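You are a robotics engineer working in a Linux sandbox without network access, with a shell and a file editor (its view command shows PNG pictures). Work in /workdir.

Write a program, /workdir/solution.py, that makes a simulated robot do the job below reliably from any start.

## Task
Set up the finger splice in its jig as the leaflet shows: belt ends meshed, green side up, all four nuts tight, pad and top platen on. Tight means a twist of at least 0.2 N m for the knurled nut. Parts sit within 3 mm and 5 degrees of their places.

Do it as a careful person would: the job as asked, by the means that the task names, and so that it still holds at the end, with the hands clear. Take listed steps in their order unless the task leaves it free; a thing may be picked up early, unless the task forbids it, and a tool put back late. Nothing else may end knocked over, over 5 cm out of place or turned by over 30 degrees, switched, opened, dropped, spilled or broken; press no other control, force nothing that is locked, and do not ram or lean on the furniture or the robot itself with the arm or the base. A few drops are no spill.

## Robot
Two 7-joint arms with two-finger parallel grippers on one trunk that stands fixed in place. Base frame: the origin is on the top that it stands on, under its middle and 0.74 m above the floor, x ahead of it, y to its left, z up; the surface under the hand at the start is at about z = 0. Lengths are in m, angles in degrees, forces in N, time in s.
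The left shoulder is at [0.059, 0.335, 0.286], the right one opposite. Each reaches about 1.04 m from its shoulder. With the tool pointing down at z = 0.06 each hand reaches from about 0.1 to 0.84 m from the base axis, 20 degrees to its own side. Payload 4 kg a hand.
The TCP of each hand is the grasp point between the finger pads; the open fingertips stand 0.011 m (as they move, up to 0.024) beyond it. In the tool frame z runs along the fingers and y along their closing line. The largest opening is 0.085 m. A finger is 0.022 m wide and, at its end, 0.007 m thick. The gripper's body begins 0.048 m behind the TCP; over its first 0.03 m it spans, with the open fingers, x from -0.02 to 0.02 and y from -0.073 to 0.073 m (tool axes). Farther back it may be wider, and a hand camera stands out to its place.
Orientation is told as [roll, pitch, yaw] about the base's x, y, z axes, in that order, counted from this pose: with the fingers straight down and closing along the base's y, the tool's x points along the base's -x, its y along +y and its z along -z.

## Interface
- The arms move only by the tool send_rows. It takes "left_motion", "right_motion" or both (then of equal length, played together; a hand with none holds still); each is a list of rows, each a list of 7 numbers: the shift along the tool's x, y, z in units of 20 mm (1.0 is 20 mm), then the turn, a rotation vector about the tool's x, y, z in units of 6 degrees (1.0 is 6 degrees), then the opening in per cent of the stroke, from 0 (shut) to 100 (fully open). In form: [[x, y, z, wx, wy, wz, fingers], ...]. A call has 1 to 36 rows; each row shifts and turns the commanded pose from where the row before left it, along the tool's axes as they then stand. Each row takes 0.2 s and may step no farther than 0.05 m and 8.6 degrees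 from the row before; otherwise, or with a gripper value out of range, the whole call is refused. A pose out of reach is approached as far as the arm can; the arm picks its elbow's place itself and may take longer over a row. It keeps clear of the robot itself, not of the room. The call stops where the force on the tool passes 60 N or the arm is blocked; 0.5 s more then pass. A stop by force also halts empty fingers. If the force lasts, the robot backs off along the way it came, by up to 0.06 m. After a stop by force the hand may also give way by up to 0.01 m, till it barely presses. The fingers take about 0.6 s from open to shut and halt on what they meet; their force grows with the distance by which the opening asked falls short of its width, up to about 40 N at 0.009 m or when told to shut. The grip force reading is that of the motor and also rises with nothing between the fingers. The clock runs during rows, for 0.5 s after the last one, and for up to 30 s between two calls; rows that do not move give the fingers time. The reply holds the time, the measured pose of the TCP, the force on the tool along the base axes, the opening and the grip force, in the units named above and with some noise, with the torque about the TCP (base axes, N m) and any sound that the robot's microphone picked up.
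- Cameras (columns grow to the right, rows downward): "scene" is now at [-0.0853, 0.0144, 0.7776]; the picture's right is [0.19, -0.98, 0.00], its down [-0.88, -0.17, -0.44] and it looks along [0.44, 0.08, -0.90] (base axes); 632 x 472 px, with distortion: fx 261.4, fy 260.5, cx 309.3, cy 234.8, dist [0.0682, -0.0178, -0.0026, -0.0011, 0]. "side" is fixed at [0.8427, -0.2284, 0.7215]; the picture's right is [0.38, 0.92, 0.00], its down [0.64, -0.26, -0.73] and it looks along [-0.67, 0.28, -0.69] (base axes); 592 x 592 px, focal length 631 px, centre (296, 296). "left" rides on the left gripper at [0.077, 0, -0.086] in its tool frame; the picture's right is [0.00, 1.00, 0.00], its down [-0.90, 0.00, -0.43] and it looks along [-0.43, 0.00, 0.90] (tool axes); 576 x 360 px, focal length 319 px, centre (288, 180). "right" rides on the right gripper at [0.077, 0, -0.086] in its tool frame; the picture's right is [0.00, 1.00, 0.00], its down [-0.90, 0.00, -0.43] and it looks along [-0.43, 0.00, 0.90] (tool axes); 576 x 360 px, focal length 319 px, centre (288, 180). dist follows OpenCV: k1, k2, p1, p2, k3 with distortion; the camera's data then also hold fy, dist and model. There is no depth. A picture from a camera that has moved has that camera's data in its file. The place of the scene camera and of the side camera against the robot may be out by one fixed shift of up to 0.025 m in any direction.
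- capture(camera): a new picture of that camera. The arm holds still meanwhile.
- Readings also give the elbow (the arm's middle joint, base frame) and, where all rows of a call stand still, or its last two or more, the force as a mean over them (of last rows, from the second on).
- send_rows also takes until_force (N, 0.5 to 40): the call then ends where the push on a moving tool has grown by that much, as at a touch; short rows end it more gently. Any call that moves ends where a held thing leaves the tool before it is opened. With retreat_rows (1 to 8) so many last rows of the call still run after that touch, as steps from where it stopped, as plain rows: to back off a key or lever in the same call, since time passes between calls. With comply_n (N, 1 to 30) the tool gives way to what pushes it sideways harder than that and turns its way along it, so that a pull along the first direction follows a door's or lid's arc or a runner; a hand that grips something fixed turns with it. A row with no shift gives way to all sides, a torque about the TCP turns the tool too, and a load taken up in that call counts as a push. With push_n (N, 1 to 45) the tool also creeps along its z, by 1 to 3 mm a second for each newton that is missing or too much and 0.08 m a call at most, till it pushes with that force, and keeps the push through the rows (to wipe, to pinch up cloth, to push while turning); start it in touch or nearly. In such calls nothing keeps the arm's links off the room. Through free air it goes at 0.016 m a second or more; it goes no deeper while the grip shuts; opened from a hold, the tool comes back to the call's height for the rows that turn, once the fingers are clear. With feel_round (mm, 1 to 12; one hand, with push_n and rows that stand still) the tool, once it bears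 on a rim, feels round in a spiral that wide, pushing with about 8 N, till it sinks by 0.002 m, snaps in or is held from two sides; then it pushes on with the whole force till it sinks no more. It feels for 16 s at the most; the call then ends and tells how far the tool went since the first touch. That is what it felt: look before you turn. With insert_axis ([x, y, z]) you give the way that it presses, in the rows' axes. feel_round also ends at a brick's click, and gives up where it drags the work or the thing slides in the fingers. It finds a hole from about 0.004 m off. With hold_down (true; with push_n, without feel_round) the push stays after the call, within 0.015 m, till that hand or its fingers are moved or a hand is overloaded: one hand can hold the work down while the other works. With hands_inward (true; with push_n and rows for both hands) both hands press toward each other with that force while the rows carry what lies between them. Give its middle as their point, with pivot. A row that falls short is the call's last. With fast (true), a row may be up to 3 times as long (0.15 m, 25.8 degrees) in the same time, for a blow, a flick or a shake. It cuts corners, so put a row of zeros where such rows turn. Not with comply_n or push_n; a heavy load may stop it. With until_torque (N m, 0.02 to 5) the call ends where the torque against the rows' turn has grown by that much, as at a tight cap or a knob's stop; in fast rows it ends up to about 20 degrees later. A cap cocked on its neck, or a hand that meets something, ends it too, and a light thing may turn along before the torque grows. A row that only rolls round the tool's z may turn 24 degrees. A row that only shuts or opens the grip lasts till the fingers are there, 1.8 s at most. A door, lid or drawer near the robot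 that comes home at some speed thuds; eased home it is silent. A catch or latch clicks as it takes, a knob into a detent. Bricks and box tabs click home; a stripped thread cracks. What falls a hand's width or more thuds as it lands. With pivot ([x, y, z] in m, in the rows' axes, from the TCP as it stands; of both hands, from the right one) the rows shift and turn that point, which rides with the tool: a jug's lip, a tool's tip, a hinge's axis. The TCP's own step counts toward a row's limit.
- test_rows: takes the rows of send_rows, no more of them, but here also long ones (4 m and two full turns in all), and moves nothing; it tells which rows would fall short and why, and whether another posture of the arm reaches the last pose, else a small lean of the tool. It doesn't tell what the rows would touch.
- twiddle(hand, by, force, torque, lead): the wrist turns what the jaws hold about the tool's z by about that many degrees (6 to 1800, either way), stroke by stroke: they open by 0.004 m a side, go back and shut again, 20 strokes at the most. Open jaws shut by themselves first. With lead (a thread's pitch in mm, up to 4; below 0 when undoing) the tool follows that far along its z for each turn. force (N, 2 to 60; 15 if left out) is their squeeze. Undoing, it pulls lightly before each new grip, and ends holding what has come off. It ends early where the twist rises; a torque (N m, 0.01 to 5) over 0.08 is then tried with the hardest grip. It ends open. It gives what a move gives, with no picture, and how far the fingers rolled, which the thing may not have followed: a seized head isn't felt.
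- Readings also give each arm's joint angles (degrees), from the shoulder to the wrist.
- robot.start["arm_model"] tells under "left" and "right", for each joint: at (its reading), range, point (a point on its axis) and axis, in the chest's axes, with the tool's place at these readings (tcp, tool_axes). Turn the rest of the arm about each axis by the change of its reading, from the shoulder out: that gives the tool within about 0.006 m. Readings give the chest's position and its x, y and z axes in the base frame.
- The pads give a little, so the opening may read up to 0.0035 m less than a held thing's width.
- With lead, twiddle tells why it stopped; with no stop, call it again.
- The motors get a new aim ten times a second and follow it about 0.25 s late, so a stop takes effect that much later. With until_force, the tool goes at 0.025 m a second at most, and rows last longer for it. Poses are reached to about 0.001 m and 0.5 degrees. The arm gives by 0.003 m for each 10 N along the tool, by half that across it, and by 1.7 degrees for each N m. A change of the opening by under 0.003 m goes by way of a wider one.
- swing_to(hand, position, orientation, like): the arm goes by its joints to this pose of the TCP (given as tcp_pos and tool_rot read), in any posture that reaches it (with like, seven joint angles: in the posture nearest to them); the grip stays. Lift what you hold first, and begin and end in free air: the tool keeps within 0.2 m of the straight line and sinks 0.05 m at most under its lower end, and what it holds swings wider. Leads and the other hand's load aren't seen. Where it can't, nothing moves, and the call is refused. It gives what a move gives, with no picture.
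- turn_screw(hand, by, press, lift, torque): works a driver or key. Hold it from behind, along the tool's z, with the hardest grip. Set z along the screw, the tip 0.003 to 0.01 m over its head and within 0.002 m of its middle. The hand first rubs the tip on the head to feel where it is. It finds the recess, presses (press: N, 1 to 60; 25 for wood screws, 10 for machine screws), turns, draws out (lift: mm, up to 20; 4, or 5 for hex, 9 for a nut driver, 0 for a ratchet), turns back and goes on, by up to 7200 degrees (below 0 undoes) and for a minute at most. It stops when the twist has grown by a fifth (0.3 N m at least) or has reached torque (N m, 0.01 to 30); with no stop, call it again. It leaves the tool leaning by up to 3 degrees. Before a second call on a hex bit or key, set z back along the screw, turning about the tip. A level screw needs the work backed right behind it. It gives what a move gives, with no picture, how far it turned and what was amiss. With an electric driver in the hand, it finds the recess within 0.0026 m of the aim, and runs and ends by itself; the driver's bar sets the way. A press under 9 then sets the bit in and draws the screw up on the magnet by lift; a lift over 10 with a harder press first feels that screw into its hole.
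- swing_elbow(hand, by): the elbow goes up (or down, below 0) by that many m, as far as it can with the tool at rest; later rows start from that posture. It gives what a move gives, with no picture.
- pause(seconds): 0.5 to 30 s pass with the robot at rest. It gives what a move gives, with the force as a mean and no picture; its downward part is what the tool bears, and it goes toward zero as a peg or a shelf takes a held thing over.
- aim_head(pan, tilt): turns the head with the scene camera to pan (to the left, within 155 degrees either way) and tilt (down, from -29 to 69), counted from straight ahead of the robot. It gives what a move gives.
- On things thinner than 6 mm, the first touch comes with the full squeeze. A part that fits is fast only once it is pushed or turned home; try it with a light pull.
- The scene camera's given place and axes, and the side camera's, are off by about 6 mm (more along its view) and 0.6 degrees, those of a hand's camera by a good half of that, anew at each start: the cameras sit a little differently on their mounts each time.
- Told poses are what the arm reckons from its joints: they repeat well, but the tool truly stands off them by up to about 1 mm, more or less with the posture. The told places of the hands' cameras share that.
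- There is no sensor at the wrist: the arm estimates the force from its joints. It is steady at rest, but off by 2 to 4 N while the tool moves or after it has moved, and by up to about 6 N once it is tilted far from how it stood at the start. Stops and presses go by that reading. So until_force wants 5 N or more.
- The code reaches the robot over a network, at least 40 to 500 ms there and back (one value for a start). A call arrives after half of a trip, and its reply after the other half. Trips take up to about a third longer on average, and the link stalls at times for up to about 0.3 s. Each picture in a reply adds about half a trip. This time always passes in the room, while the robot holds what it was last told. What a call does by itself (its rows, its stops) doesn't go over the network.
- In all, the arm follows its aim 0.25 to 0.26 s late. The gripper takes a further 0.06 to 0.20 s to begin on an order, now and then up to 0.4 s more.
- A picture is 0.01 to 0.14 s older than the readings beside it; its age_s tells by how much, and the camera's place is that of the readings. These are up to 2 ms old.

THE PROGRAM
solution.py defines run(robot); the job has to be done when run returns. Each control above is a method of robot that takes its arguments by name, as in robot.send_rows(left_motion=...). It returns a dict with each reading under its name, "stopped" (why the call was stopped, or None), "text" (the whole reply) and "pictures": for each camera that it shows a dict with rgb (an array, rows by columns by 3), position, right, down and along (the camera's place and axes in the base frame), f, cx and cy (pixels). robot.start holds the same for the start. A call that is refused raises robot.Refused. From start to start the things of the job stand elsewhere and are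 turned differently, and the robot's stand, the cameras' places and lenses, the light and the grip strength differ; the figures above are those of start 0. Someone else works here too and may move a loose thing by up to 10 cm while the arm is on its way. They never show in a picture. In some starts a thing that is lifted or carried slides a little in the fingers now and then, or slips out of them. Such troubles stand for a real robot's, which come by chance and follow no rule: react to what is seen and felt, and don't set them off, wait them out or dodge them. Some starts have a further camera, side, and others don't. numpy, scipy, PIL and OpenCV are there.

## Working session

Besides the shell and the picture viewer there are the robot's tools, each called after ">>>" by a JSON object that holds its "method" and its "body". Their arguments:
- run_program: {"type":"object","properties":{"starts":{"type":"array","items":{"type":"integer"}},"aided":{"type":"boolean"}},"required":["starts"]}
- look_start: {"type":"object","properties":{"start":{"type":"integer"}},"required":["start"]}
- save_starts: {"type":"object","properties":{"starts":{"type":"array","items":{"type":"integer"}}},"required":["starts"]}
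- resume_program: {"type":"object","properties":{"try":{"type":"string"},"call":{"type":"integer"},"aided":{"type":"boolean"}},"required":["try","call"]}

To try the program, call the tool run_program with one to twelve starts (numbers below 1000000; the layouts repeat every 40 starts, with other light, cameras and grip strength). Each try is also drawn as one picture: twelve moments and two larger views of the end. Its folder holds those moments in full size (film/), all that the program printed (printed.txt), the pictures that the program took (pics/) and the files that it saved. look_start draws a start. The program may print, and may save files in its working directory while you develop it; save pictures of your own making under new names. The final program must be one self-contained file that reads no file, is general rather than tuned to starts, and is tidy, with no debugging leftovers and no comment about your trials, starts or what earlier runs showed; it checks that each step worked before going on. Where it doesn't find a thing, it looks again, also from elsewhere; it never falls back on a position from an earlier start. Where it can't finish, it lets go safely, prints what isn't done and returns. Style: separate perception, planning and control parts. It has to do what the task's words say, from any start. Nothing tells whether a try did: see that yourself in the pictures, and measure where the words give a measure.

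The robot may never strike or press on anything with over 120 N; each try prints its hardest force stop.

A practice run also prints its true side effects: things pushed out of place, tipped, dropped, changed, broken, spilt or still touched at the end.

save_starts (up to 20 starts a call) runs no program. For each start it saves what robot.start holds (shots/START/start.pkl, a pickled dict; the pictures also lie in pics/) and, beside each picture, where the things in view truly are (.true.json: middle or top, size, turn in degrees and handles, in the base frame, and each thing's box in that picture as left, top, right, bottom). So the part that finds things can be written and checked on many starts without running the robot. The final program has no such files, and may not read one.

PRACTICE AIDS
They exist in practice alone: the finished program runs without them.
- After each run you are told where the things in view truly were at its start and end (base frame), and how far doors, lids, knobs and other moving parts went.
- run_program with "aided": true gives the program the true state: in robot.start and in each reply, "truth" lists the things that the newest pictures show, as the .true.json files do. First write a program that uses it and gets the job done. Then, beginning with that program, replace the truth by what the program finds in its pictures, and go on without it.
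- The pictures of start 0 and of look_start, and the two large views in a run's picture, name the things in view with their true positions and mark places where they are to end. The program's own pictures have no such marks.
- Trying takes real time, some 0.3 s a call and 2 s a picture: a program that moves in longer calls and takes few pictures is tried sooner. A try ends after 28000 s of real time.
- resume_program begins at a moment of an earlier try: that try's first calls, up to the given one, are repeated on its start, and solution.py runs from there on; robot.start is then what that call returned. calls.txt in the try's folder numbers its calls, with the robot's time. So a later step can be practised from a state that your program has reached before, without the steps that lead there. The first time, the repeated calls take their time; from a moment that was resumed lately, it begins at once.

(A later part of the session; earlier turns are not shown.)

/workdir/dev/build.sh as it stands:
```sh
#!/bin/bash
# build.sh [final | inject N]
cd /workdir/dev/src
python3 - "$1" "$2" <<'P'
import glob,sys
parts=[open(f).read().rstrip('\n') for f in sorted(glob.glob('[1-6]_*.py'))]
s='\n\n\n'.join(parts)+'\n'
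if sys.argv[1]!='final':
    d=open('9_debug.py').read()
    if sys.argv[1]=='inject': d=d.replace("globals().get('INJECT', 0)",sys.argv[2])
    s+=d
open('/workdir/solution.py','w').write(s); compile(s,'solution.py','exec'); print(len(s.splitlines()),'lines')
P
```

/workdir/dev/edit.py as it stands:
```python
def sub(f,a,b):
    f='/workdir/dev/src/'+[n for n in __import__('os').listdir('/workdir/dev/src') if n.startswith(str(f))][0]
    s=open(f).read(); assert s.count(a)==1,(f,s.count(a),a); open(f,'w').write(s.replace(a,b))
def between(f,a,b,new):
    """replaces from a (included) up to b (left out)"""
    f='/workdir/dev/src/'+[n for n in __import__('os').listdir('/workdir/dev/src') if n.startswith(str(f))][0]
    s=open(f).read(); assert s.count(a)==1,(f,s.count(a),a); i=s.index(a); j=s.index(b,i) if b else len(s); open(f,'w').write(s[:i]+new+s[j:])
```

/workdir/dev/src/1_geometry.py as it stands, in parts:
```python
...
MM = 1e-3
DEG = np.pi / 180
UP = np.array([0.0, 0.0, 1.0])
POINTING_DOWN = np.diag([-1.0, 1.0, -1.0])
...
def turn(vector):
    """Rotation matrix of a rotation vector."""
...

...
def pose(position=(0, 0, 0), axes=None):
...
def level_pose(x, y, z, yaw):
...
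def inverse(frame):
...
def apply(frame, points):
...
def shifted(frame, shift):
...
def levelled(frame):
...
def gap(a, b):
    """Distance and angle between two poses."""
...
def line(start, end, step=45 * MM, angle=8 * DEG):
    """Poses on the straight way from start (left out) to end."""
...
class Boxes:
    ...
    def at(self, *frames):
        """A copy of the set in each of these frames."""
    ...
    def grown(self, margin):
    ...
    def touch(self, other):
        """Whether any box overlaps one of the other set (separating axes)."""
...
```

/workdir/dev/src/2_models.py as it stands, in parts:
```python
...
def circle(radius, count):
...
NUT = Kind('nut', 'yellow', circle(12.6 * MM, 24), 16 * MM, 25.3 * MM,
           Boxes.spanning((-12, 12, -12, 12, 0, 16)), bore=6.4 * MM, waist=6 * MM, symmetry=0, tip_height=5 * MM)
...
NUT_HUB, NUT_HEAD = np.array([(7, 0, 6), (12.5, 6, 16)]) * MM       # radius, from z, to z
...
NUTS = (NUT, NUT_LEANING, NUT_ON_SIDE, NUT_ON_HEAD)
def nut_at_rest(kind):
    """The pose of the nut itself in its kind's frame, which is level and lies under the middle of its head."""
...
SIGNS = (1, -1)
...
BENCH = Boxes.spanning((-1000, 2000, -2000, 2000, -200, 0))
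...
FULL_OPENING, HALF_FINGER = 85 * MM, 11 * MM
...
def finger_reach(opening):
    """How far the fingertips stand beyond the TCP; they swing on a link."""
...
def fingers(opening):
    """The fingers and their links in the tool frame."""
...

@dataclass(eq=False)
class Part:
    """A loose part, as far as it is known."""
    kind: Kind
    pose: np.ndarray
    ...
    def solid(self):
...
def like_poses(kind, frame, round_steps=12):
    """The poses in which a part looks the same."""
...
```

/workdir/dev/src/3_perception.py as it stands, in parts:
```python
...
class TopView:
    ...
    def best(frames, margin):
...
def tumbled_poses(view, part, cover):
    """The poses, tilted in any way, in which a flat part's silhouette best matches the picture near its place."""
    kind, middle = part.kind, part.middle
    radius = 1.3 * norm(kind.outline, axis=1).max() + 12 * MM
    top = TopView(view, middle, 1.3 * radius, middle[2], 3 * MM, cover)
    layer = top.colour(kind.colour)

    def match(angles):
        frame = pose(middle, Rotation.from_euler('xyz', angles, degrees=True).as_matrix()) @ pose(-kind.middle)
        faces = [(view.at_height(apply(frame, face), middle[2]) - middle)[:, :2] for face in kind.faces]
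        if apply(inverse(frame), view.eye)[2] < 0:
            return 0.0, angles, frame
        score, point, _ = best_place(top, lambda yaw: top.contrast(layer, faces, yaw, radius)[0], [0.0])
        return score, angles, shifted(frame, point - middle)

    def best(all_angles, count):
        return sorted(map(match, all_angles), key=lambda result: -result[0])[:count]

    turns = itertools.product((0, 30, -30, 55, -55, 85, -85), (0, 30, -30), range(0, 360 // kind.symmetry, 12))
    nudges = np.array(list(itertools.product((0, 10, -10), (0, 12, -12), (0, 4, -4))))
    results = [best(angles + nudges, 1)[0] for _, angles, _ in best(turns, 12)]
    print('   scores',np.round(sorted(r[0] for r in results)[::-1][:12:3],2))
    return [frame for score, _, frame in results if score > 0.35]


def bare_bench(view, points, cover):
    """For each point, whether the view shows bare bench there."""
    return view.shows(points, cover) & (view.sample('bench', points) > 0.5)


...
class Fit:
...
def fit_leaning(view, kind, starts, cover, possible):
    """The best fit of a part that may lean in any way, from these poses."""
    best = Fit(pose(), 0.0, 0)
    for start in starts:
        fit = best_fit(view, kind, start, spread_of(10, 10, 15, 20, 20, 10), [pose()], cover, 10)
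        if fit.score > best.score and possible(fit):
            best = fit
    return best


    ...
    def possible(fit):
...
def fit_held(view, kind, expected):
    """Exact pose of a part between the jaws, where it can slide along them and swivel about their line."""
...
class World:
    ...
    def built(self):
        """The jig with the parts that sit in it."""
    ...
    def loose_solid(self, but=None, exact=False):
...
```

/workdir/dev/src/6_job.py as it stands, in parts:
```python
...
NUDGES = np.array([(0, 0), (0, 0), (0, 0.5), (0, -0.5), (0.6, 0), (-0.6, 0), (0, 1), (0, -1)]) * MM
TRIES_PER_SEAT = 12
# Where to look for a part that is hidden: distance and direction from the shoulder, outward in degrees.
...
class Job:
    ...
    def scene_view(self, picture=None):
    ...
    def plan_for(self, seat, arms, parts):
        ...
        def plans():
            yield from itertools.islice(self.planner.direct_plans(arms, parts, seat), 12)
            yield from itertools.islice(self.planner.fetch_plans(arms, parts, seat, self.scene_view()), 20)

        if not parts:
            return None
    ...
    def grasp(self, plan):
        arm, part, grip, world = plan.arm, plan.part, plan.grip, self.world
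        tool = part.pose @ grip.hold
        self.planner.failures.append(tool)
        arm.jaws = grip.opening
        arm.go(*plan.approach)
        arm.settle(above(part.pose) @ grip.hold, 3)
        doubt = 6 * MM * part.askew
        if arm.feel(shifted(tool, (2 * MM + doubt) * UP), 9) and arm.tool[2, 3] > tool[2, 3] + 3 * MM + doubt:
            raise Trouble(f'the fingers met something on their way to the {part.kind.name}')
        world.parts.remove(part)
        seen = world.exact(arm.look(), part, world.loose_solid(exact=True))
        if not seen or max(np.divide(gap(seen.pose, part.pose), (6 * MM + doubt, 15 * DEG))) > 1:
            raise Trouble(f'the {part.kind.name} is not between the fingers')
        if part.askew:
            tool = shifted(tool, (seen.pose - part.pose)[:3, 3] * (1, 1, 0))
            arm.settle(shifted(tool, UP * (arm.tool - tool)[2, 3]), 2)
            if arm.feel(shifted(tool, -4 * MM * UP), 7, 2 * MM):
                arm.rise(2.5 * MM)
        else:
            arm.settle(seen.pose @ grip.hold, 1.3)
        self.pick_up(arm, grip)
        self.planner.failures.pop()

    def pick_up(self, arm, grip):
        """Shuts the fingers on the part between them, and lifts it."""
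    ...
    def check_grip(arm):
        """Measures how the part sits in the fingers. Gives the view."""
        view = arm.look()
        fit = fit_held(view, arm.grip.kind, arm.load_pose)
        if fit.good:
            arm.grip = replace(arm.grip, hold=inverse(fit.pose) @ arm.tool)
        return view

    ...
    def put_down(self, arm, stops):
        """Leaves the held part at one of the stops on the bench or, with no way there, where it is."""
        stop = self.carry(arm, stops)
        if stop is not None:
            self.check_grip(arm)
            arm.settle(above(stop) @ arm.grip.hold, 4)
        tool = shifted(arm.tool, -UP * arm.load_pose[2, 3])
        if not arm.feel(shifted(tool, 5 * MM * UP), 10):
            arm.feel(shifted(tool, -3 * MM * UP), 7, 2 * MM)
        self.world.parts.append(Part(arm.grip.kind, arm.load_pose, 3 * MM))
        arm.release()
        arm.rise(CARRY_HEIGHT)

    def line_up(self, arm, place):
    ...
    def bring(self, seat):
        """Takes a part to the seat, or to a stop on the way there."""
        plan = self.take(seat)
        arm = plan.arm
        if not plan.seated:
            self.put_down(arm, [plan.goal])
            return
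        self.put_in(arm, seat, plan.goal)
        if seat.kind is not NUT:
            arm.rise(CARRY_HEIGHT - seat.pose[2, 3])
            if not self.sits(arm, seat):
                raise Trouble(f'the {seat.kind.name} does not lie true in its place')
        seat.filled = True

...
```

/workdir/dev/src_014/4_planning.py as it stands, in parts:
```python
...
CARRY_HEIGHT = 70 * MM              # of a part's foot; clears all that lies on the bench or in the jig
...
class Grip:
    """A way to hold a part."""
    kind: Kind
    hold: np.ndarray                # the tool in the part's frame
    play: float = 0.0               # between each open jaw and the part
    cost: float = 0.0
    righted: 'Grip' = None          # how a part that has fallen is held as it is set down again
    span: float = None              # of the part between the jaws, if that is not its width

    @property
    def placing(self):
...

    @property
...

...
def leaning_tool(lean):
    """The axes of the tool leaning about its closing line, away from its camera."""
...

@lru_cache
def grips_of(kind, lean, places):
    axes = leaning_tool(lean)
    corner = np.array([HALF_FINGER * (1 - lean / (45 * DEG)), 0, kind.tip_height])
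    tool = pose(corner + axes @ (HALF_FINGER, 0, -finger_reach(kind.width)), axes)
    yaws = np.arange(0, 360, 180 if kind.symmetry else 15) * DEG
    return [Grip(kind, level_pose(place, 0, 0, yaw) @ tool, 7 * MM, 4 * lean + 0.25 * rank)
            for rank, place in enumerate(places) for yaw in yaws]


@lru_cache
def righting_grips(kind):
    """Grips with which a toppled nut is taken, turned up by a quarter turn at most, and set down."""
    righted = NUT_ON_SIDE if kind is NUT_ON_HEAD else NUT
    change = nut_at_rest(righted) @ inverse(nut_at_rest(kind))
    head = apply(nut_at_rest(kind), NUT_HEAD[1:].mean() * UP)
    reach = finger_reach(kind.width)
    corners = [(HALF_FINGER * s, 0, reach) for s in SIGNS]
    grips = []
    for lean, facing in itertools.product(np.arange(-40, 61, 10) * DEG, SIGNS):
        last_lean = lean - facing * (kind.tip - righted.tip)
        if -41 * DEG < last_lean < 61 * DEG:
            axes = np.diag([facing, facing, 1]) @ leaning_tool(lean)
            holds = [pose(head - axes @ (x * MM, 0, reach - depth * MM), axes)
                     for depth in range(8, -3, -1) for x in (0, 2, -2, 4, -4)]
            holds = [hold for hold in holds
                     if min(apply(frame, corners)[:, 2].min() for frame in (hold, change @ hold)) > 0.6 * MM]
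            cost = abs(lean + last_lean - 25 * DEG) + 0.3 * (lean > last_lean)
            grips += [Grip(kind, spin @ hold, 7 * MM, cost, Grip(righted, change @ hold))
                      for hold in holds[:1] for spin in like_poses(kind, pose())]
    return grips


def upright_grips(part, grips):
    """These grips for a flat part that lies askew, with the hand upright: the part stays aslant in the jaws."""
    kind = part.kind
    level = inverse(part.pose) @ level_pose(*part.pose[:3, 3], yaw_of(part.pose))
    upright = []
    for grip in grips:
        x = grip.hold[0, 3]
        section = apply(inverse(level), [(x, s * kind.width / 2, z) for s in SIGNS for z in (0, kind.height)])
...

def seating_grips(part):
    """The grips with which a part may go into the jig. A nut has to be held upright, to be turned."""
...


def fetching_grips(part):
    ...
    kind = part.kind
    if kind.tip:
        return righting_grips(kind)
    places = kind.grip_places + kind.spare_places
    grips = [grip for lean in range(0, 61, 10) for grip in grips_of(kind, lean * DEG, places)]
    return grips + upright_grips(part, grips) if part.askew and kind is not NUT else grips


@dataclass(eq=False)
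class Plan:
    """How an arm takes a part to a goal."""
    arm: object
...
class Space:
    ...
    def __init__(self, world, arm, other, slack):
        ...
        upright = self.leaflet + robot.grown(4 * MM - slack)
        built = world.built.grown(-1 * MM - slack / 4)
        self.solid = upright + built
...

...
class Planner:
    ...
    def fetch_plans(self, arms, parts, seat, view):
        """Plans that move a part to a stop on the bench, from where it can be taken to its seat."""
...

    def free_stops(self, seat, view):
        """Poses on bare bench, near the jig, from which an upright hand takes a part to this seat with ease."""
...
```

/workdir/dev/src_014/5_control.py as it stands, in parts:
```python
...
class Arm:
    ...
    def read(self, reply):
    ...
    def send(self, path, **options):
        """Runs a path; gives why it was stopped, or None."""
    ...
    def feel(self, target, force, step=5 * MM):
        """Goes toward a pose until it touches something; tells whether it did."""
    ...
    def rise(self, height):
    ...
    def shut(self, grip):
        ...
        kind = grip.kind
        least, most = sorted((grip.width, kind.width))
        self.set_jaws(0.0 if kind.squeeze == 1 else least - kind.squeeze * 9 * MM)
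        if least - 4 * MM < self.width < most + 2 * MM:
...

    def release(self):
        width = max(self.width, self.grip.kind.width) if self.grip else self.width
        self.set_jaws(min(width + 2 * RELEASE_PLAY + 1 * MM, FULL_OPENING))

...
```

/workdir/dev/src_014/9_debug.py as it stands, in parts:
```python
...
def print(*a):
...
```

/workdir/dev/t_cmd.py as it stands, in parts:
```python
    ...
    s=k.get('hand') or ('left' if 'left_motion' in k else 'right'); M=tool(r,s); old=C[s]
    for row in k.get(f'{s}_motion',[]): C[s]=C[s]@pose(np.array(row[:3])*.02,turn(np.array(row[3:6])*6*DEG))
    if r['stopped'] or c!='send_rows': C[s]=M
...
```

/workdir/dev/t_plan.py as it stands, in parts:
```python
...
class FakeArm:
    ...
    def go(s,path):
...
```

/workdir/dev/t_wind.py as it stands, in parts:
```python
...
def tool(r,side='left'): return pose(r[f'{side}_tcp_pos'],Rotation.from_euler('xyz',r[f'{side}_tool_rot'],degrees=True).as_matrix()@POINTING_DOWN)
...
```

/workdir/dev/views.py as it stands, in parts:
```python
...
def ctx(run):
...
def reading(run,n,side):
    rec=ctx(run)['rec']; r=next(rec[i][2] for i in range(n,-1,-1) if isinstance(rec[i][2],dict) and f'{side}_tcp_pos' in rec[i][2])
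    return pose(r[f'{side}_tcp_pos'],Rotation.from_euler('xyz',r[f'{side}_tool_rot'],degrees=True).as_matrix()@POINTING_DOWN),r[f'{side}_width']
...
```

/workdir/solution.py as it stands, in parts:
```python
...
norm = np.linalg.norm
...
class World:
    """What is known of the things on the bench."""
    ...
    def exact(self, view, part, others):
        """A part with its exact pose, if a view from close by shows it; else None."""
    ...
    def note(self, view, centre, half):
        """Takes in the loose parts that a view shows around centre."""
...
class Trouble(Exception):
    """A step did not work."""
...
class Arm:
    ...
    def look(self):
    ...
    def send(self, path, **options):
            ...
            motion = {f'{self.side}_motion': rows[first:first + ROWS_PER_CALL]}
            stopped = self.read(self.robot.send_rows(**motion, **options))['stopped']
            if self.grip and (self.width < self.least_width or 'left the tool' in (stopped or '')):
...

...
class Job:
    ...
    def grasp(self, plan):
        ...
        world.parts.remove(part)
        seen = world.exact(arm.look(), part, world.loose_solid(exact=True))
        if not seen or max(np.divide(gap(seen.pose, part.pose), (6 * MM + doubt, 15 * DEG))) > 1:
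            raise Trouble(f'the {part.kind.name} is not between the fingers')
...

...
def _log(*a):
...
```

```bash
cd /workdir/dev; python3 - <<'E'
from edit import *
between(3,"    print('   scores'","\n\n\ndef bare_bench","    least = max(0.4, 0.8 * max(score for score, _, _ in results))\n    return [frame for score, _, frame in results if score > least]")
sub(3,"        if fit.score > best.score and possible(fit):","        if fit.score > best.score and gap(fit.pose, start)[1] < 35 * DEG and possible(fit):")

# ---- planning
sub(4,'''    span: float = None              # of the part between the jaws, if that is not its width
''','''    span: float = None              # of the part between the open jaws, if that is not its width
    drags: bool = False             # whether the shut fingers only press on the part
''')
between(4,'''@lru_cache
def righting_grips(kind):''','''def seating_grips''','''@lru_cache
def righting_grips(kind, righted):
    """Grips with which a toppled nut is taken, turned up from one way of resting to another, and set down."""
    change = nut_at_rest(righted) @ inverse(nut_at_rest(kind))
    head = apply(nut_at_rest(kind), NUT_HEAD[1:].mean() * UP)
    reach = finger_reach(kind.width)
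    corners = [(HALF_FINGER * s, 0, reach) for s in SIGNS]
    grips = []
    for lean, facing in itertools.product(np.arange(-40, 61, 10) * DEG, SIGNS):
        last_lean = lean - facing * (kind.tip - righted.tip)
        if -41 * DEG < last_lean < 61 * DEG:
            axes = np.diag([facing, facing, 1]) @ leaning_tool(lean)
            holds = [pose(head - axes @ (x * MM, 0, reach - depth * MM), axes)
                     for depth in range(8, -3, -1) for x in (0, 2, -2, 4, -4)]
            holds = [hold for hold in holds
                     if min(apply(frame, corners)[:, 2].min() for frame in (hold, change @ hold)) > 0.6 * MM]
            cost = abs(lean + last_lean - 25 * DEG) + 0.3 * (lean > last_lean) + 2 * righted.tip
            grips += [Grip(kind, spin @ hold, 7 * MM, cost, Grip(righted, change @ hold))
                      for hold in holds[:1] for spin in like_poses(kind, pose())]
    return grips


def cross_section(part, x):
    """The corners of a flat part's section at a place along it, in the level frame of its pose."""
    corners = [(x, s * part.kind.width / 2, z) for s in SIGNS for z in (0, part.kind.height)]
    return apply(inverse(levelled(part.pose)) @ part.pose, corners)


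def upright_grips(part, grips):
    """These grips for a flat part that lies askew, with the hand upright: the part stays aslant in the jaws."""
    kind = part.kind
    level = inverse(part.pose) @ levelled(part.pose)
    lowest = apply(inverse(level), kind.outline @ np.eye(2, 3))[:, 2].min()
    upright = []
    for grip in grips:
        _, y, z = cross_section(part, grip.hold[0, 3]).T
        foot = pose((0, y.mean(), z.min() + 1 * MM))
        righted = Grip(kind, pose(UP * (foot[2, 3] - lowest)) @ grip.hold, span=np.ptp(y))
        upright.append(Grip(kind, level @ foot @ grip.hold, grip.play, grip.cost + 0.3, righted, np.ptp(y)))
    return upright


def edge_grips(part, places):
    """Grips on the upper edge of a flat part that stands steeply. It hangs upright in the jaws, and is set
    down with the hand leaning to the side, so that it falls on its back."""
    kind = part.kind
    level = inverse(part.pose) @ levelled(part.pose)
    depth = min(0.45 * kind.width, 14 * MM)
    lean_over = turn((-np.sign(level[1, 2]) * 40 * DEG, 0, 0))
    grips = []
    for (rank, x), lean, facing in itertools.product(enumerate(places), np.arange(0, 31, 10) * DEG, SIGNS):
        xs, y, z = cross_section(part, x).T
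        axes = np.diag([facing, facing, 1]) @ leaning_tool(lean)
        tips = pose(axes=axes) @ pose(-UP * finger_reach(kind.height))
        hanging = pose(axes=lean_over) @ pose((x, 0, kind.width - depth)) @ tips
        grips.append(Grip(kind, level @ pose((xs.mean(), y.mean(), z.max() - depth)) @ tips, 7 * MM,
                          0.5 + 4 * lean + 0.25 * rank, Grip(kind, hanging, span=kind.height), np.ptp(y)))
    return grips


def dragging_grips(part):
    """Ways to press the shut fingers on a flat part that lies on the bench."""
    if part.blur or part.askew or part.kind in NUTS or part.pose[2, 3] > 3 * MM:
        return []
    top = (part.kind.solid.centre + part.kind.solid.half)[:, 2].max()
    return [Grip(part.kind, level_pose(0, 0, top + finger_reach(0), yaw * DEG) @ pose(axes=POINTING_DOWN),
                 span=1 * MM, drags=True) for yaw in range(0, 360, 45)]


''')
between(4,'''    if kind.tip:
        return righting_grips(kind)''','''

@dataclass(eq=False)
class Plan''','''    if kind.tip:
        return [grip for righted in NUTS if 0 <= kind.tip - righted.tip < 91 * DEG
                for grip in righting_grips(kind, righted)]
    places = kind.grip_places + kind.spare_places
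    grips = [grip for lean in range(0, 61, 10) for grip in grips_of(kind, lean * DEG, places)]
    if kind is NUT or not part.askew:
        return grips
    roll = abs(np.arctan2(*part.pose[2, 1:3]))
    return grips + (upright_grips(part, grips) if roll < 28 * DEG else edge_grips(part, places))
''')
sub(4,"built = world.built.grown(-1 * MM - slack / 4)","built = world.built.grown(-1 * MM - slack / 4) + BENCH.grown(-3 * MM)")
sub(4,'''    def free_stops(self''','''    def drag_plans(self, arms, parts):
        """Plans that drag a part out of a corner in which there is no room for the fingers."""
        for part in filter(dragging_grips, parts):
            others = self.world.fixtures + self.world.loose_solid(but=part)
            shifts = np.column_stack([circle(35 * MM, 16), np.zeros(16)])
            goals = [shifted(part.pose, shift) for shift in shifts
                     if not part.kind.solid.grown(-2 * MM).at(*line(part.pose, shifted(part.pose, shift), 8 * MM)).touch(others)]
            for room in (22 * MM, 12 * MM):
                roomy = [goal for goal in goals if not part.kind.solid.grown(room).at(goal).touch(others)]
                yield from self.plans(arms, [part], dragging_grips, roomy, False)

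    def free_stops(self''')

# ---- control
sub(5,'''        least, most = sorted((grip.width, kind.width))
''','''        least, *_, most = sorted((grip.width, grip.placing.width, kind.width))
''')
sub(5,'''        width = max(self.width, self.grip.kind.width) if self.grip else self.width
''','''        width = max(self.width, self.grip.width) if self.grip else self.width
''')
sub(6,'''            yield from itertools.islice(self.planner.fetch_plans(arms, parts, seat, self.scene_view()), 20)
''','''            yield from itertools.islice(self.planner.fetch_plans(arms, parts, seat, self.scene_view()), 20)
            yield from itertools.islice(self.planner.drag_plans(arms, parts), 8)
''')
sub(6,'''        self.pick_up(arm, grip)
        self.planner.failures.pop()
''','''        if grip.drags:
            self.drag(plan)
        else:
            self.pick_up(arm, grip)
        self.planner.failures.pop()

    def drag(self, plan):
        """Presses the shut fingers on the part under them, and slides it to the plan's goal."""
        arm = plan.arm
        arm.feel(shifted(arm.tool, -4 * MM * UP), 7, 2 * MM)
        arm.send(line(arm.tool, shifted(arm.tool, (plan.goal - plan.part.pose)[:3, 3]), 3 * MM), push_n=10)
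        self.world.parts.append(Part(plan.part.kind, plan.goal, 10 * MM))
        arm.rise(CARRY_HEIGHT)
''')
sub(6,'''        if not plan.seated:
            self.put_down(arm, [plan.goal])
            return
''','''        if not plan.seated:
            if arm.grip:
                self.put_down(arm, [plan.goal])
            return
''')
sub(6,'''            arm.feel(shifted(tool, -3 * MM * UP), 7, 2 * MM)
        self.world.parts.append(Part(arm.grip.kind, arm.load_pose, 3 * MM))
        arm.release()
        arm.rise(CARRY_HEIGHT)
''','''            arm.feel(shifted(tool, -(15 if arm.grip.span else 3) * MM * UP), 7, 2 * MM)
        self.world.parts.append(Part(arm.grip.kind, levelled(arm.load_pose), (10 if arm.grip.span else 3) * MM))
        arm.release()
        arm.go(line(arm.tool, arm.tool @ pose(-25 * MM * UP), 10 * MM))
        arm.rise(CARRY_HEIGHT - 20 * MM)
''')
sub(6,'''        fit = fit_held(view, arm.grip.kind, arm.load_pose)
        if fit.good:
''','''        fit = not arm.grip.span and fit_held(view, arm.grip.kind, arm.load_pose)
        if fit and fit.good:
''')
sub(6,"TRIES_PER_SEAT = 12","TRIES_PER_SEAT = 15")
E
cat t_pad2.py; sed -n 1,30p t_plan.py
```

```text
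import t_plan
from lib import *
for kind in NUTS[1:]:
    G=righting_grips(kind); print(round(kind.tip/DEG),len(G),sorted({round(g.cost,2) for g in G}))
i=7; st=pickle.load(open(f'/workdir/shots/{i}/start.pkl','rb')); T=things(i); w=World(); w.jig=t_plan.JIGS[i]
w.leaflet=true_leaflet([t for t in T if t['name']=='leaflet'][0])
for s in w.seats[:9]: s.filled=s.done=True
arms=[t_plan.FakeArm(st,h) for h in('left','right')]; P=Planner(w,arms); w.clutter=lambda *a:0.
for a in arms: a.go(line(a.tool,a.chain.raised(a.tool,.37))); a.go(sum(P.space(a).route(a.chain.parked),[])); a.parked=True
pic_=st['pictures']['scene']; view=View(pic_,told_camera(pic_))
for z,roll in ((32.8,23),(37.7,27)):
    rel=pose((-.0199,-.0115,z*MM),turn((0,-roll*DEG,0))@turn(UP*79*DEG)); part=Part(PAD,w.jig@rel); w.parts=[part]
    t=time.time(); p=next(P.fetch_plans(arms,[part],w.seats[9],view),None)
    if p:
        tool=inverse(w.jig)@part.pose@p.grip.hold; print(time.time()-t,tool[:3,3]*1000,tool[:3,2],p.grip.span,p.grip.play,p.grip.righted.hold[:3,3]*1000)
    else: print('none')
from lib import *
import sys
JIGS=pickle.load(open('jigs.pkl','rb'))
class FakeArm:
    def __init__(s,st,side):
        s.side=side; s.chain=Chain(st['arm_model'][side],pose(st['chest position'],np.transpose(st['chest axes'])))
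        s.joints=s.chain.zero; s.tool=s.chain.tool; s.width=.085; s.parked=False
    @property
    def body(s): return gripper(s.width)
    def elbow_up(s):
        for k in range(60):
            T,pts,ax=s.chain.forward(s.joints); J=np.hstack([np.cross(ax,T[:3,3]-pts),ax]); n=np.linalg.svd(J.T)[2][-1]
            g=(np.cross(ax[:3],pts[3]-pts[:3])[:,2]*n[:3]).sum()
            if abs(g)<2e-3: break
            t=s.chain.follow(s.joints+n*np.sign(g)*.05,[s.tool])
            if t is None: break
            s.joints=t[-1]
    def go(s,path):
        t=s.chain.follow(s.joints,path)
        if t is None: print('  stuck',(s.joints/DEG).round()); return
        s.joints=t[-1]; s.tool=path[-1]; s.parked=False
import os
VERB=os.environ.get('V')
def why(P,parts,seat,view):
    stops=P.free_stops(seat,view); print('  WHY',seat.kind.name,'seat',(P.world.jig@seat.pose)[:2,3],'stops',len(stops),np.unique(np.round([s[:2,3] for s in stops],2),axis=0).tolist())
    for arm in P.arms:
        S=P.space(arm); print('   ',arm.side,(arm.joints/DEG).round())
        for part in parts: print('      ',part.pose[:2,3],[sum(np.isfinite(S.grasp(part,g)[0]) for g in grips_of(part.kind,l*DEG,part.kind.grip_places+part.kind.spare_places)).item() for l in range(0,61,10)])
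def run(i,seed=None):
    st=pickle.load(open(f'/workdir/shots/{i}/start.pkl','rb')); T=things(i); w=World(); w.jig=JIGS[i]
```

```bash
cd /workdir/dev; python3 - <<'E'
from edit import *
sub(6,'''        seen = world.exact(arm.look(), part, world.loose_solid(exact=True))
''','''        seen = world.exact(arm.look(), part, world.loose_solid(exact=True)) or part.askew and part
''')
E
cat > resume.py <<'E'
"""resume.py RUN:CALL:FILLED[:UPTO] ... appends a resume hook to solution.py (after build.sh [inject N])."""
from views import *
import base64
cases={}
for a in sys.argv[1:]:
    run,n,filled,*upto=a.split(':'); n=int(n); c=ctx(run); rec=c['rec']
    start={k:v for k,v in rec[0][2].items() if k!='text'}
    for p in start['pictures'].values(): p.pop('file',None)
    side=next(s for i in range(n,0,-1) for s in ('left','right') if f'{s}_motion' in rec[i][1] and rec[i][0]=='send_rows')
    cases[a]=dict(start=start,side=side,at=rec[n][2][f'{side}_tcp_pos'],filled=int(filled),upto=int(upto[0]) if upto else int(filled)+1,**{k:c[k] for k in('mount','tint','jig','leaflet','shift')})
    print(a,side,rec[n][0],rec[n][2]['t'],[l for l in open(f'/workdir/runs/{run}/calls.txt')][n-1:n+1][-1][:100])
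open('/workdir/solution.py','a').write('''
import base64 as _b64
_CASES = _pickle.loads(_b64.b64decode(%r))
_run0 = _run
def _run(robot):
    name, case = min(_CASES.items(), key=lambda c: norm(np.subtract(c[1]['at'], robot.start[c[1]['side'] + '_tcp_pos'])))
    _log('RESUME', name)
    robot.start = {**case['start'], **{k: v for k, v in robot.start.items() if k != 'pictures'}}
    def bearings(job):
        w = job.world; w.jig, w.leaflet, job.scene_shift = case['jig'], case['leaflet'], case['shift']
        for a in job.arms: a.mount, a.tint, a.parked = case['mount'][a.side], case['tint'][a.side], a.side != case['side']; a.jaws = a.width
        for s in w.seats[:case['filled']]: s.filled = s.done = True
        del w.seats[case['upto']:]
        w.note(job.scene_view(), w.jig[:3, 3], 0.6)
    Job.get_bearings = bearings
    work, first = Job.work_on, [1]
    def work_on(job, seat):
        if first: first.pop(); raise Trouble('RESUMED')
        work(job, seat)
    Job.work_on = work_on
    World.mate = lambda w, s: s
    def no_run_down(job, seat):
        arm = next(a for a in job.arms if not a.parked); arm.rise(max(0.001, 0.1 - arm.tool[2, 3]))
    Job.run_down = no_run_down
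    _run0(robot)
'''%base64.b64encode(pickle.dumps(cases)).decode())
E
./build.sh; python3 - 014_start1:152:2 014_start2:119:1:3 014_start2:165:1:3 014_start10:356:8 014_start12:434:7:9 014_start13:283:4 014_start21:287:4 014_start25:624:10 < resume.py; head -3 ../runs/014_start13/calls.txt | cut -c1-150; grep -c . ../runs/014_start13/calls.txt; sed -n '281,285p' ../runs/014_start13/calls.txt | cut -c1-100; for s in 10 12; do grep 'work_on\|\*\*\|start_nut' ../runs/014_start$s/log.txt | awk '$1>250 && $1<440' | cut -c1-70; done
```

```text
2305 lines
014_start1:152:2 left send_rows 226.6 153 227.9 s send_rows

014_start2:119:1:3 left send_rows 223.0 120 224.9 s send_rows

014_start2:165:1:3 left send_rows 303.6 166 305.9 s send_rows

014_start10:356:8 left send_rows 614.2 357 616.0 s send_rows

014_start12:434:7:9 left send_rows 711.1 435 712.6 s send_rows

014_start13:283:4 right send_rows 415.4 284 416.8 s send_rows

014_start21:287:4 left send_rows 412.0 288 413.4 s send_rows

014_start25:624:10 right send_rows 1075.5 625 1077.0 s send_rows

1 1.4 s send_rows
2 2.7 s send_rows
3 4.3 s swing_elbow
427
281 409.9 s capture
282 413.7 s send_rows
283 415.4 s send_rows
284 416.8 s send_rows
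285 417.9 s send_rows
260   458  work_on ===== clamp bar real 630
277   490  ** Trying again: DROP clamp bar.
284   496  work_on ===== clamp bar real 675
307   527  work_on ===== nut real 716
334   575   start_nut = True [1.1 0.7 4.2]
336   578  work_on ===== nut real 783
356   614  ** Trying again: DROP nut.
362   621  work_on ===== nut real 838
389   670   start_nut = True [ 0.3 -0.2  3.8]
391   673  work_on ===== nut real 908
419   730   start_nut = True [0.2 0.2 4.1]
421   733  work_on ===== nut real 988
258   431  ** Trying again: DROP clamp bar.
265   438  work_on ===== clamp bar real 619
287   474  work_on ===== clamp bar real 666
309   502  work_on ===== nut real 705
323   524  ** Trying again: DROP nut.
330   531  work_on ===== nut real 740
353   564   start_nut = False [-0.8  0.4  5.9]
358   577   start_nut = True [0.6 0.9 4.8]
360   581  work_on ===== nut real 810
375   607  ** Trying again: DROP nut.
385   619  work_on ===== nut real 853
413   675   start_nut = True [-0.3  0.6  4.3]
415   678  work_on ===== nut real 919
434   711  ** Trying again: DROP nut.
437   714  work_on ===== nut real 961
```

```bash
cd /workdir/dev; python3 - <<'E'
s=open('resume.py').read()
s=s.replace("        del w.seats[case['upto']:]\n","").replace("        work(job, seat)\n","        if job.world.seats.index(seat) >= case['upto']: print('DEV done'); job.world.seats = []; return\n        work(job, seat)\n").replace("    World.mate = lambda w, s: s\n","").replace(",[l for l in open(f'/workdir/runs/{run}/calls.txt')][n-1:n+1][-1][:100]","")
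open('resume.py','w').write(s)
E
echo 014_start1:152:2 014_start2:119:1:3 014_start2:165:1:3 014_start10:356:6:9 014_start12:434:7:9 014_start13:283:4 014_start21:287:4 014_start25:624:10 > cases.txt; ./build.sh; python3 - $(cat cases.txt) < resume.py >/dev/null
```

```text
2305 lines
```

>>> {"method": "resume_program", "body": {"try": "014_start13", "call": 283}}

```text
start 13: the program ran to its end; ended at 498 s after 64 calls; force stops 0; side effects: none; picture: runs/015_start13/film.png
truly, at the start (base frame, m): lower platen middle [0.197, 0.029, 0.005], turned 2.0 degrees; fingered belt end middle [0.268, 0.27, 0.017], turned -90.0 degrees; fingered belt end middle [0.342, 0.27, 0.017], turned -90.0 degrees; clamp bar middle [0.432, 0.012, 0.005], turned -70.0 degrees; clamp bar middle [0.53, -0.361, 0.005], turned -66.0 degrees; silicone pad middle [0.39, -0.33, 0.015], turned -90.0 degrees; top platen middle [0.143, -0.231, 0.019], turned -11.0 degrees; knurled nut middle [0.501, 0.295, 0.008], turned -38.0 degrees; knurled nut middle [0.23, 0.12, 0.008], turned -34.0 degrees; knurled nut middle [0.157, -0.048, 0.008], turned 1.0 degrees; knurled nut middle [0.385, -0.226, 0.008], turned 133.0 degrees; leaflet middle [0.613, 0.024, 0.133], turned -93.0 degrees
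truly, at the end (base frame, m): lower platen middle [0.32, -0.02, 0.015], turned -91.0 degrees; fingered belt end middle [0.32, -0.08, 0.023], turned 90.0 degrees; fingered belt end middle [0.32, 0.041, 0.023], turned -90.0 degrees; clamp bar middle [0.321, -0.098, 0.03], turned 90.0 degrees; clamp bar middle [0.321, 0.058, 0.03], turned -90.0 degrees; silicone pad middle [0.39, -0.33, 0.015], turned -90.0 degrees; top platen middle [0.143, -0.231, 0.019], turned -11.0 degrees; knurled nut middle [0.501, 0.295, 0.008], turned -38.0 degrees; knurled nut middle [0.23, 0.12, 0.008], turned -34.0 degrees; knurled nut middle [0.157, -0.048, 0.008], turned 1.0 degrees; knurled nut middle [0.385, -0.226, 0.008], turned 133.0 degrees
1 Trying again: RESUMED.
32 Trying again: the clamp bar slipped out of the right hand.
62 DEV done
64 The splice is set up.
```

```bash
cd /workdir/dev; cat > lg.sh <<'E'
#!/bin/bash
# lg.sh RUN [from to] : short log
awk -v a=${2:-0} -v b=${3:-99999} '$1>=a && $1<=b' /workdir/runs/$1/log.txt | grep -v 'note =\|feel = F\|fit_jig\|fit_held\|recover$\|^ *[0-9]* *[0-9]* *plan_for = none' | sed 's/legs.*//; s/  */ /g; s/array//' | cut -c1-${4:-140}
E
chmod +x lg.sh; ./lg.sh 015_start13
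```

```text
 0 415 RESUME 014_start13:283:4
 1 415 ** Trying again: RESUMED.
 4 420 best_fit = [ 0. 0. 0. 0. 0. -0.] 0.0 0
 4 420 sits = False
 8 423 work_on ===== clamp bar real 383
 10 423 plan_for = right FETCH [390. 47.8 -0. 0. 0. 84.2] lean 0 play 0.0 at [ 0. 0. 35.] 
 14 428 plan_for = right FETCH [390.2 46.9 -0. 0. 0. 84.3] lean 0 play 0.0 at [ 0. 0. 35.] 
 17 434 exact = (([ 0.1, -0.2, -0. , -0. , 0. , 0. ]), 0)
 19 437 feel = True [0.2 0.5 3.3]
 21 441 work_on ===== clamp bar real 407
 22 441 plan_for = right seat [414.9 22.2 -0. 0. 0. 84.3] lean 0 play 0.007 at [ 0. 0. 27.] 
 25 444 plan_for = right seat [417.3 24.5 -0. 0. -0. 83.8] lean 0 play 0.007 at [ 0. 0. 27.] 
 28 450 exact = (([-0.1, 0.2, -0. , -0. , -0. , -0. ]), 0)
 30 452 shut = True 0.02
 32 455 ** Trying again: the clamp bar slipped out of the right hand.
 35 458 best_fit = [ 0. 0. 0. 0. 0. -0.] 0.0 0
 35 458 sits = False
 39 463 work_on ===== clamp bar real 432
 40 463 plan_for = right seat [447.2 28.5 -0. -0. -0. 43.7] lean 0 play 0.007 at [ 0. 0. 27.] 
 43 466 plan_for = right seat [446.5 28.5 -0. 0. -0. 43.8] lean 0 play 0.007 at [ 0. 0. 27.] 
 46 472 exact = (([ 0.1, 0. , -0. , -0. , 0. , 0. ]), 0)
 48 475 shut = True 0.02
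 59 488 lower = True [ 0.4 0.3 -0.1]
 62 492 best_fit = [-0.7 -0.1 -0.7 0.1 -1.1 -0.1] 1.0 76
 62 492 sits = True
 62 492 ** DEV done
 64 498 ** The splice is set up.
 64 498 END real 472 cpu 11
```

>>> {"method": "resume_program", "body": {"try": "014_start21", "call": 287}}

```text
start 21: the program ran to its end; ended at 510 s after 64 calls; force stops 0; side effects: none; picture: runs/016_start21/film.png
truly, at the start (base frame, m): lower platen middle [0.234, -0.175, 0.005], turned -5.0 degrees; fingered belt end middle [0.268, 0.32, 0.017], turned -90.0 degrees; fingered belt end middle [0.342, 0.32, 0.017], turned -90.0 degrees; clamp bar middle [0.165, 0.123, 0.005], turned 151.0 degrees; clamp bar middle [0.191, -0.285, 0.005], turned 142.0 degrees; silicone pad middle [0.389, -0.279, 0.015], turned -87.0 degrees; top platen middle [0.358, -0.2, 0.019], turned 82.0 degrees; knurled nut middle [0.42, 0.156, 0.008], turned -117.0 degrees; knurled nut middle [0.564, 0.247, 0.008], turned -80.0 degrees; knurled nut middle [0.236, 0.003, 0.008], turned 77.0 degrees; knurled nut middle [0.272, -0.329, 0.008], turned 6.0 degrees; leaflet middle [0.598, -0.043, 0.133], turned -102.0 degrees
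truly, at the end (base frame, m): lower platen middle [0.32, 0.03, 0.015], turned 90.0 degrees; fingered belt end middle [0.32, -0.031, 0.023], turned 90.0 degrees; fingered belt end middle [0.32, 0.091, 0.023], turned -90.0 degrees; clamp bar middle [0.32, 0.108, 0.03], turned 90.0 degrees; clamp bar middle [0.32, -0.048, 0.03], turned 90.0 degrees; silicone pad middle [0.389, -0.279, 0.015], turned -87.0 degrees; top platen middle [0.358, -0.2, 0.019], turned 82.0 degrees; knurled nut middle [0.421, 0.156, 0.008], turned -117.0 degrees; knurled nut middle [0.564, 0.247, 0.008], turned -80.0 degrees; knurled nut middle [0.236, 0.003, 0.008], turned 77.0 degrees; knurled nut middle [0.272, -0.329, 0.008], turned 6.0 degrees
1 Trying again: RESUMED.
61 DEV done
64 The splice is set up.
```

>>> {"method": "resume_program", "body": {"try": "014_start1", "call": 152}}

```text
start 1: the program ran to its end; ended at 319 s after 60 calls; force stops 0; side effects: none; picture: runs/017_start1/film.png
truly, at the start (base frame, m): lower platen middle [0.181, -0.332, 0.005], turned -27.0 degrees; fingered belt end middle [0.268, 0.22, 0.017], turned -90.0 degrees; fingered belt end middle [0.342, 0.22, 0.017], turned -90.0 degrees; clamp bar middle [0.46, -0.006, 0.005], turned -53.0 degrees; clamp bar middle [0.353, -0.468, 0.005], turned 111.0 degrees; silicone pad middle [0.392, -0.384, 0.015], turned -88.0 degrees; top platen middle [0.439, -0.258, 0.019], turned -133.0 degrees; knurled nut middle [0.178, 0.131, 0.008], turned 140.0 degrees; knurled nut middle [0.464, 0.087, 0.008], turned 44.0 degrees; knurled nut middle [0.226, -0.109, 0.008], turned -50.0 degrees; knurled nut middle [0.28, -0.27, 0.008], turned 97.0 degrees; leaflet middle [0.636, -0.11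, 0.133], turned -96.0 degrees
truly, at the end (base frame, m): lower platen middle [0.32, -0.07, 0.015], turned 90.0 degrees; fingered belt end middle [0.32, -0.129, 0.023], turned 90.0 degrees; fingered belt end middle [0.32, -0.009, 0.023], turned -90.0 degrees; clamp bar middle [0.46, -0.006, 0.005], turned -53.0 degrees; clamp bar middle [0.353, -0.468, 0.005], turned 111.0 degrees; silicone pad middle [0.392, -0.384, 0.015], turned -88.0 degrees; top platen middle [0.439, -0.258, 0.019], turned -133.0 degrees; knurled nut middle [0.178, 0.131, 0.008], turned 140.0 degrees; knurled nut middle [0.464, 0.087, 0.008], turned 44.0 degrees; knurled nut middle [0.226, -0.109, 0.008], turned -50.0 degrees; knurled nut middle [0.28, -0.27, 0.008], turned 97.0 degrees
1 Trying again: RESUMED.
58 DEV done
60 The splice is set up.
```

>>> {"method": "resume_program", "body": {"try": "014_start2", "call": 119}}

```text
start 2: the program ran to its end; ended at 664 s after 212 calls; force stops 0; side effects: none; picture: runs/018_start2/film.png
truly, at the start (base frame, m): lower platen middle [0.182, -0.175, 0.005], turned 160.0 degrees; fingered belt end middle [0.268, 0.32, 0.017], turned -90.0 degrees; fingered belt end middle [0.342, 0.32, 0.017], turned -90.0 degrees; clamp bar middle [0.167, 0.422, 0.005], turned 6.0 degrees; clamp bar middle [0.242, -0.435, 0.005], turned 20.0 degrees; silicone pad middle [0.39, -0.28, 0.015], turned -90.0 degrees; top platen middle [0.457, 0.006, 0.019], turned 89.0 degrees; knurled nut middle [0.477, 0.072, 0.008], turned 118.0 degrees; knurled nut middle [0.452, 0.234, 0.008], turned 101.0 degrees; knurled nut middle [0.416, -0.343, 0.008], turned -116.0 degrees; knurled nut middle [0.265, -0.201, 0.008], turned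 24.0 degrees; leaflet middle [0.635, 0.04, 0.133], turned -94.0 degrees
truly, at the end (base frame, m): lower platen middle [0.32, 0.03, 0.015], turned -90.0 degrees; fingered belt end middle [0.32, 0.091, 0.023], turned -90.0 degrees; fingered belt end middle [0.377, 0.137, 0.016], turned -64.0 degrees; clamp bar middle [0.167, 0.422, 0.005], turned 6.0 degrees; clamp bar middle [0.242, -0.435, 0.005], turned 20.0 degrees; silicone pad middle [0.39, -0.28, 0.015], turned -90.0 degrees; top platen middle [0.457, 0.006, 0.019], turned 89.0 degrees; knurled nut middle [0.477, 0.072, 0.008], turned 118.0 degrees; knurled nut middle [0.452, 0.234, 0.008], turned 101.0 degrees; knurled nut middle [0.416, -0.343, 0.008], turned -116.0 degrees; knurled nut middle [0.265, -0.201, 0.008], turned 24.0 degrees
1 Trying again: RESUMED.
19 Trying again: the fingers did not hold the belt end.
212 Stopped, as no belt end was found in reach. Not done: belt end not in place, clamp bar not in place, clamp bar not in place, nut not in place, nut not in place, nut not in place, nut not in place, pad not in place, top platen not in place.
```

>>> {"method": "resume_program", "body": {"try": "014_start25", "call": 624}}

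```text
start 25: the program ran to its end; ended at 1160 s after 56 calls; force stops 0; side effects: none; picture: runs/019_start25/film.png
truly, at the start (base frame, m): lower platen middle [0.446, -0.116, 0.005], turned -42.0 degrees; fingered belt end middle [0.268, 0.17, 0.017], turned -90.0 degrees; fingered belt end middle [0.342, 0.17, 0.017], turned -90.0 degrees; clamp bar middle [0.493, 0.192, 0.005], turned -147.0 degrees; clamp bar middle [0.354, -0.345, 0.005], turned -124.0 degrees; silicone pad middle [0.39, -0.43, 0.015], turned -90.0 degrees; top platen middle [0.187, -0.119, 0.019], turned 176.0 degrees; knurled nut middle [0.423, 0.012, 0.008], turned -85.0 degrees; knurled nut middle [0.481, 0.013, 0.008], turned -51.0 degrees; knurled nut middle [0.329, -0.539, 0.008], turned -23.0 degrees; knurled nut middle [0.273, -0.455, 0.008], turned -122.0 degrees; leaflet middle [0.624, -0.1, 0.133], turned -89.0 degrees
truly, at the end (base frame, m): lower platen middle [0.32, -0.12, 0.015], turned 90.0 degrees; fingered belt end middle [0.32, -0.181, 0.022], turned 90.0 degrees; fingered belt end middle [0.32, -0.06, 0.022], turned -89.0 degrees; clamp bar middle [0.32, -0.043, 0.03], turned 90.0 degrees; clamp bar middle [0.32, -0.198, 0.03], turned -90.0 degrees; silicone pad middle [0.32, -0.12, 0.027], turned -90.0 degrees; top platen middle [0.32, -0.12, 0.049], turned 91.0 degrees; knurled nut middle [0.285, -0.042, 0.046], turned -154.0 degrees; knurled nut middle [0.355, -0.042, 0.046], turned 69.0 degrees; knurled nut middle [0.285, -0.198, 0.046], turned -166.0 degrees; knurled nut middle [0.355, -0.198, 0.046], turned 9.0 degrees
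1 Trying again: RESUMED.
56 The splice is set up.
```

>>> {"method": "resume_program", "body": {"try": "014_start12", "call": 434}}

```text
start 12: the program ran to its end; ended at 1187 s after 289 calls; force stops 0; side effects: none; picture: runs/020_start12/film.png
truly, at the start (base frame, m): lower platen middle [0.428, -0.181, 0.005], turned -168.0 degrees; fingered belt end middle [0.268, 0.32, 0.017], turned -90.0 degrees; fingered belt end middle [0.342, 0.32, 0.017], turned -90.0 degrees; clamp bar middle [0.229, 0.429, 0.005], turned 88.0 degrees; clamp bar middle [0.354, -0.402, 0.005], turned -71.0 degrees; silicone pad middle [0.39, -0.28, 0.015], turned -90.0 degrees; top platen middle [0.442, -0.003, 0.019], turned 125.0 degrees; knurled nut middle [0.46, 0.281, 0.008], turned -83.0 degrees; knurled nut middle [0.399, 0.444, 0.008], turned -158.0 degrees; knurled nut middle [0.381, -0.462, 0.008], turned -53.0 degrees; knurled nut middle [0.288, -0.246, 0.008], turned 80.0 degrees; leaflet middle [0.639, 0.059, 0.133], turned -89.0 degrees; green belting coil middle [0.635, 0.55, 0.02], turned -60.0 degrees
truly, at the end (base frame, m): lower platen middle [0.32, 0.03, 0.015], turned -90.0 degrees; fingered belt end middle [0.32, -0.03, 0.023], turned 90.0 degrees; fingered belt end middle [0.32, 0.091, 0.023], turned -90.0 degrees; clamp bar middle [0.321, -0.048, 0.03], turned -91.0 degrees; clamp bar middle [0.321, 0.107, 0.03], turned -90.0 degrees; silicone pad middle [0.39, -0.28, 0.015], turned -90.0 degrees; top platen middle [0.442, -0.003, 0.019], turned 125.0 degrees; knurled nut middle [0.285, -0.048, 0.046], turned -125.0 degrees; knurled nut middle [0.355, -0.048, 0.046], turned 5.0 degrees; knurled nut middle [0.355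, 0.108, 0.046], turned -102.0 degrees; knurled nut middle [0.285, 0.108, 0.046], turned -32.0 degrees
1 Trying again: RESUMED.
13 Trying again: the nut is not between the fingers.
53 Trying again: the nut is not between the fingers.
66 Trying again: the nut is not between the fingers.
286 DEV done
289 The splice is set up.
```

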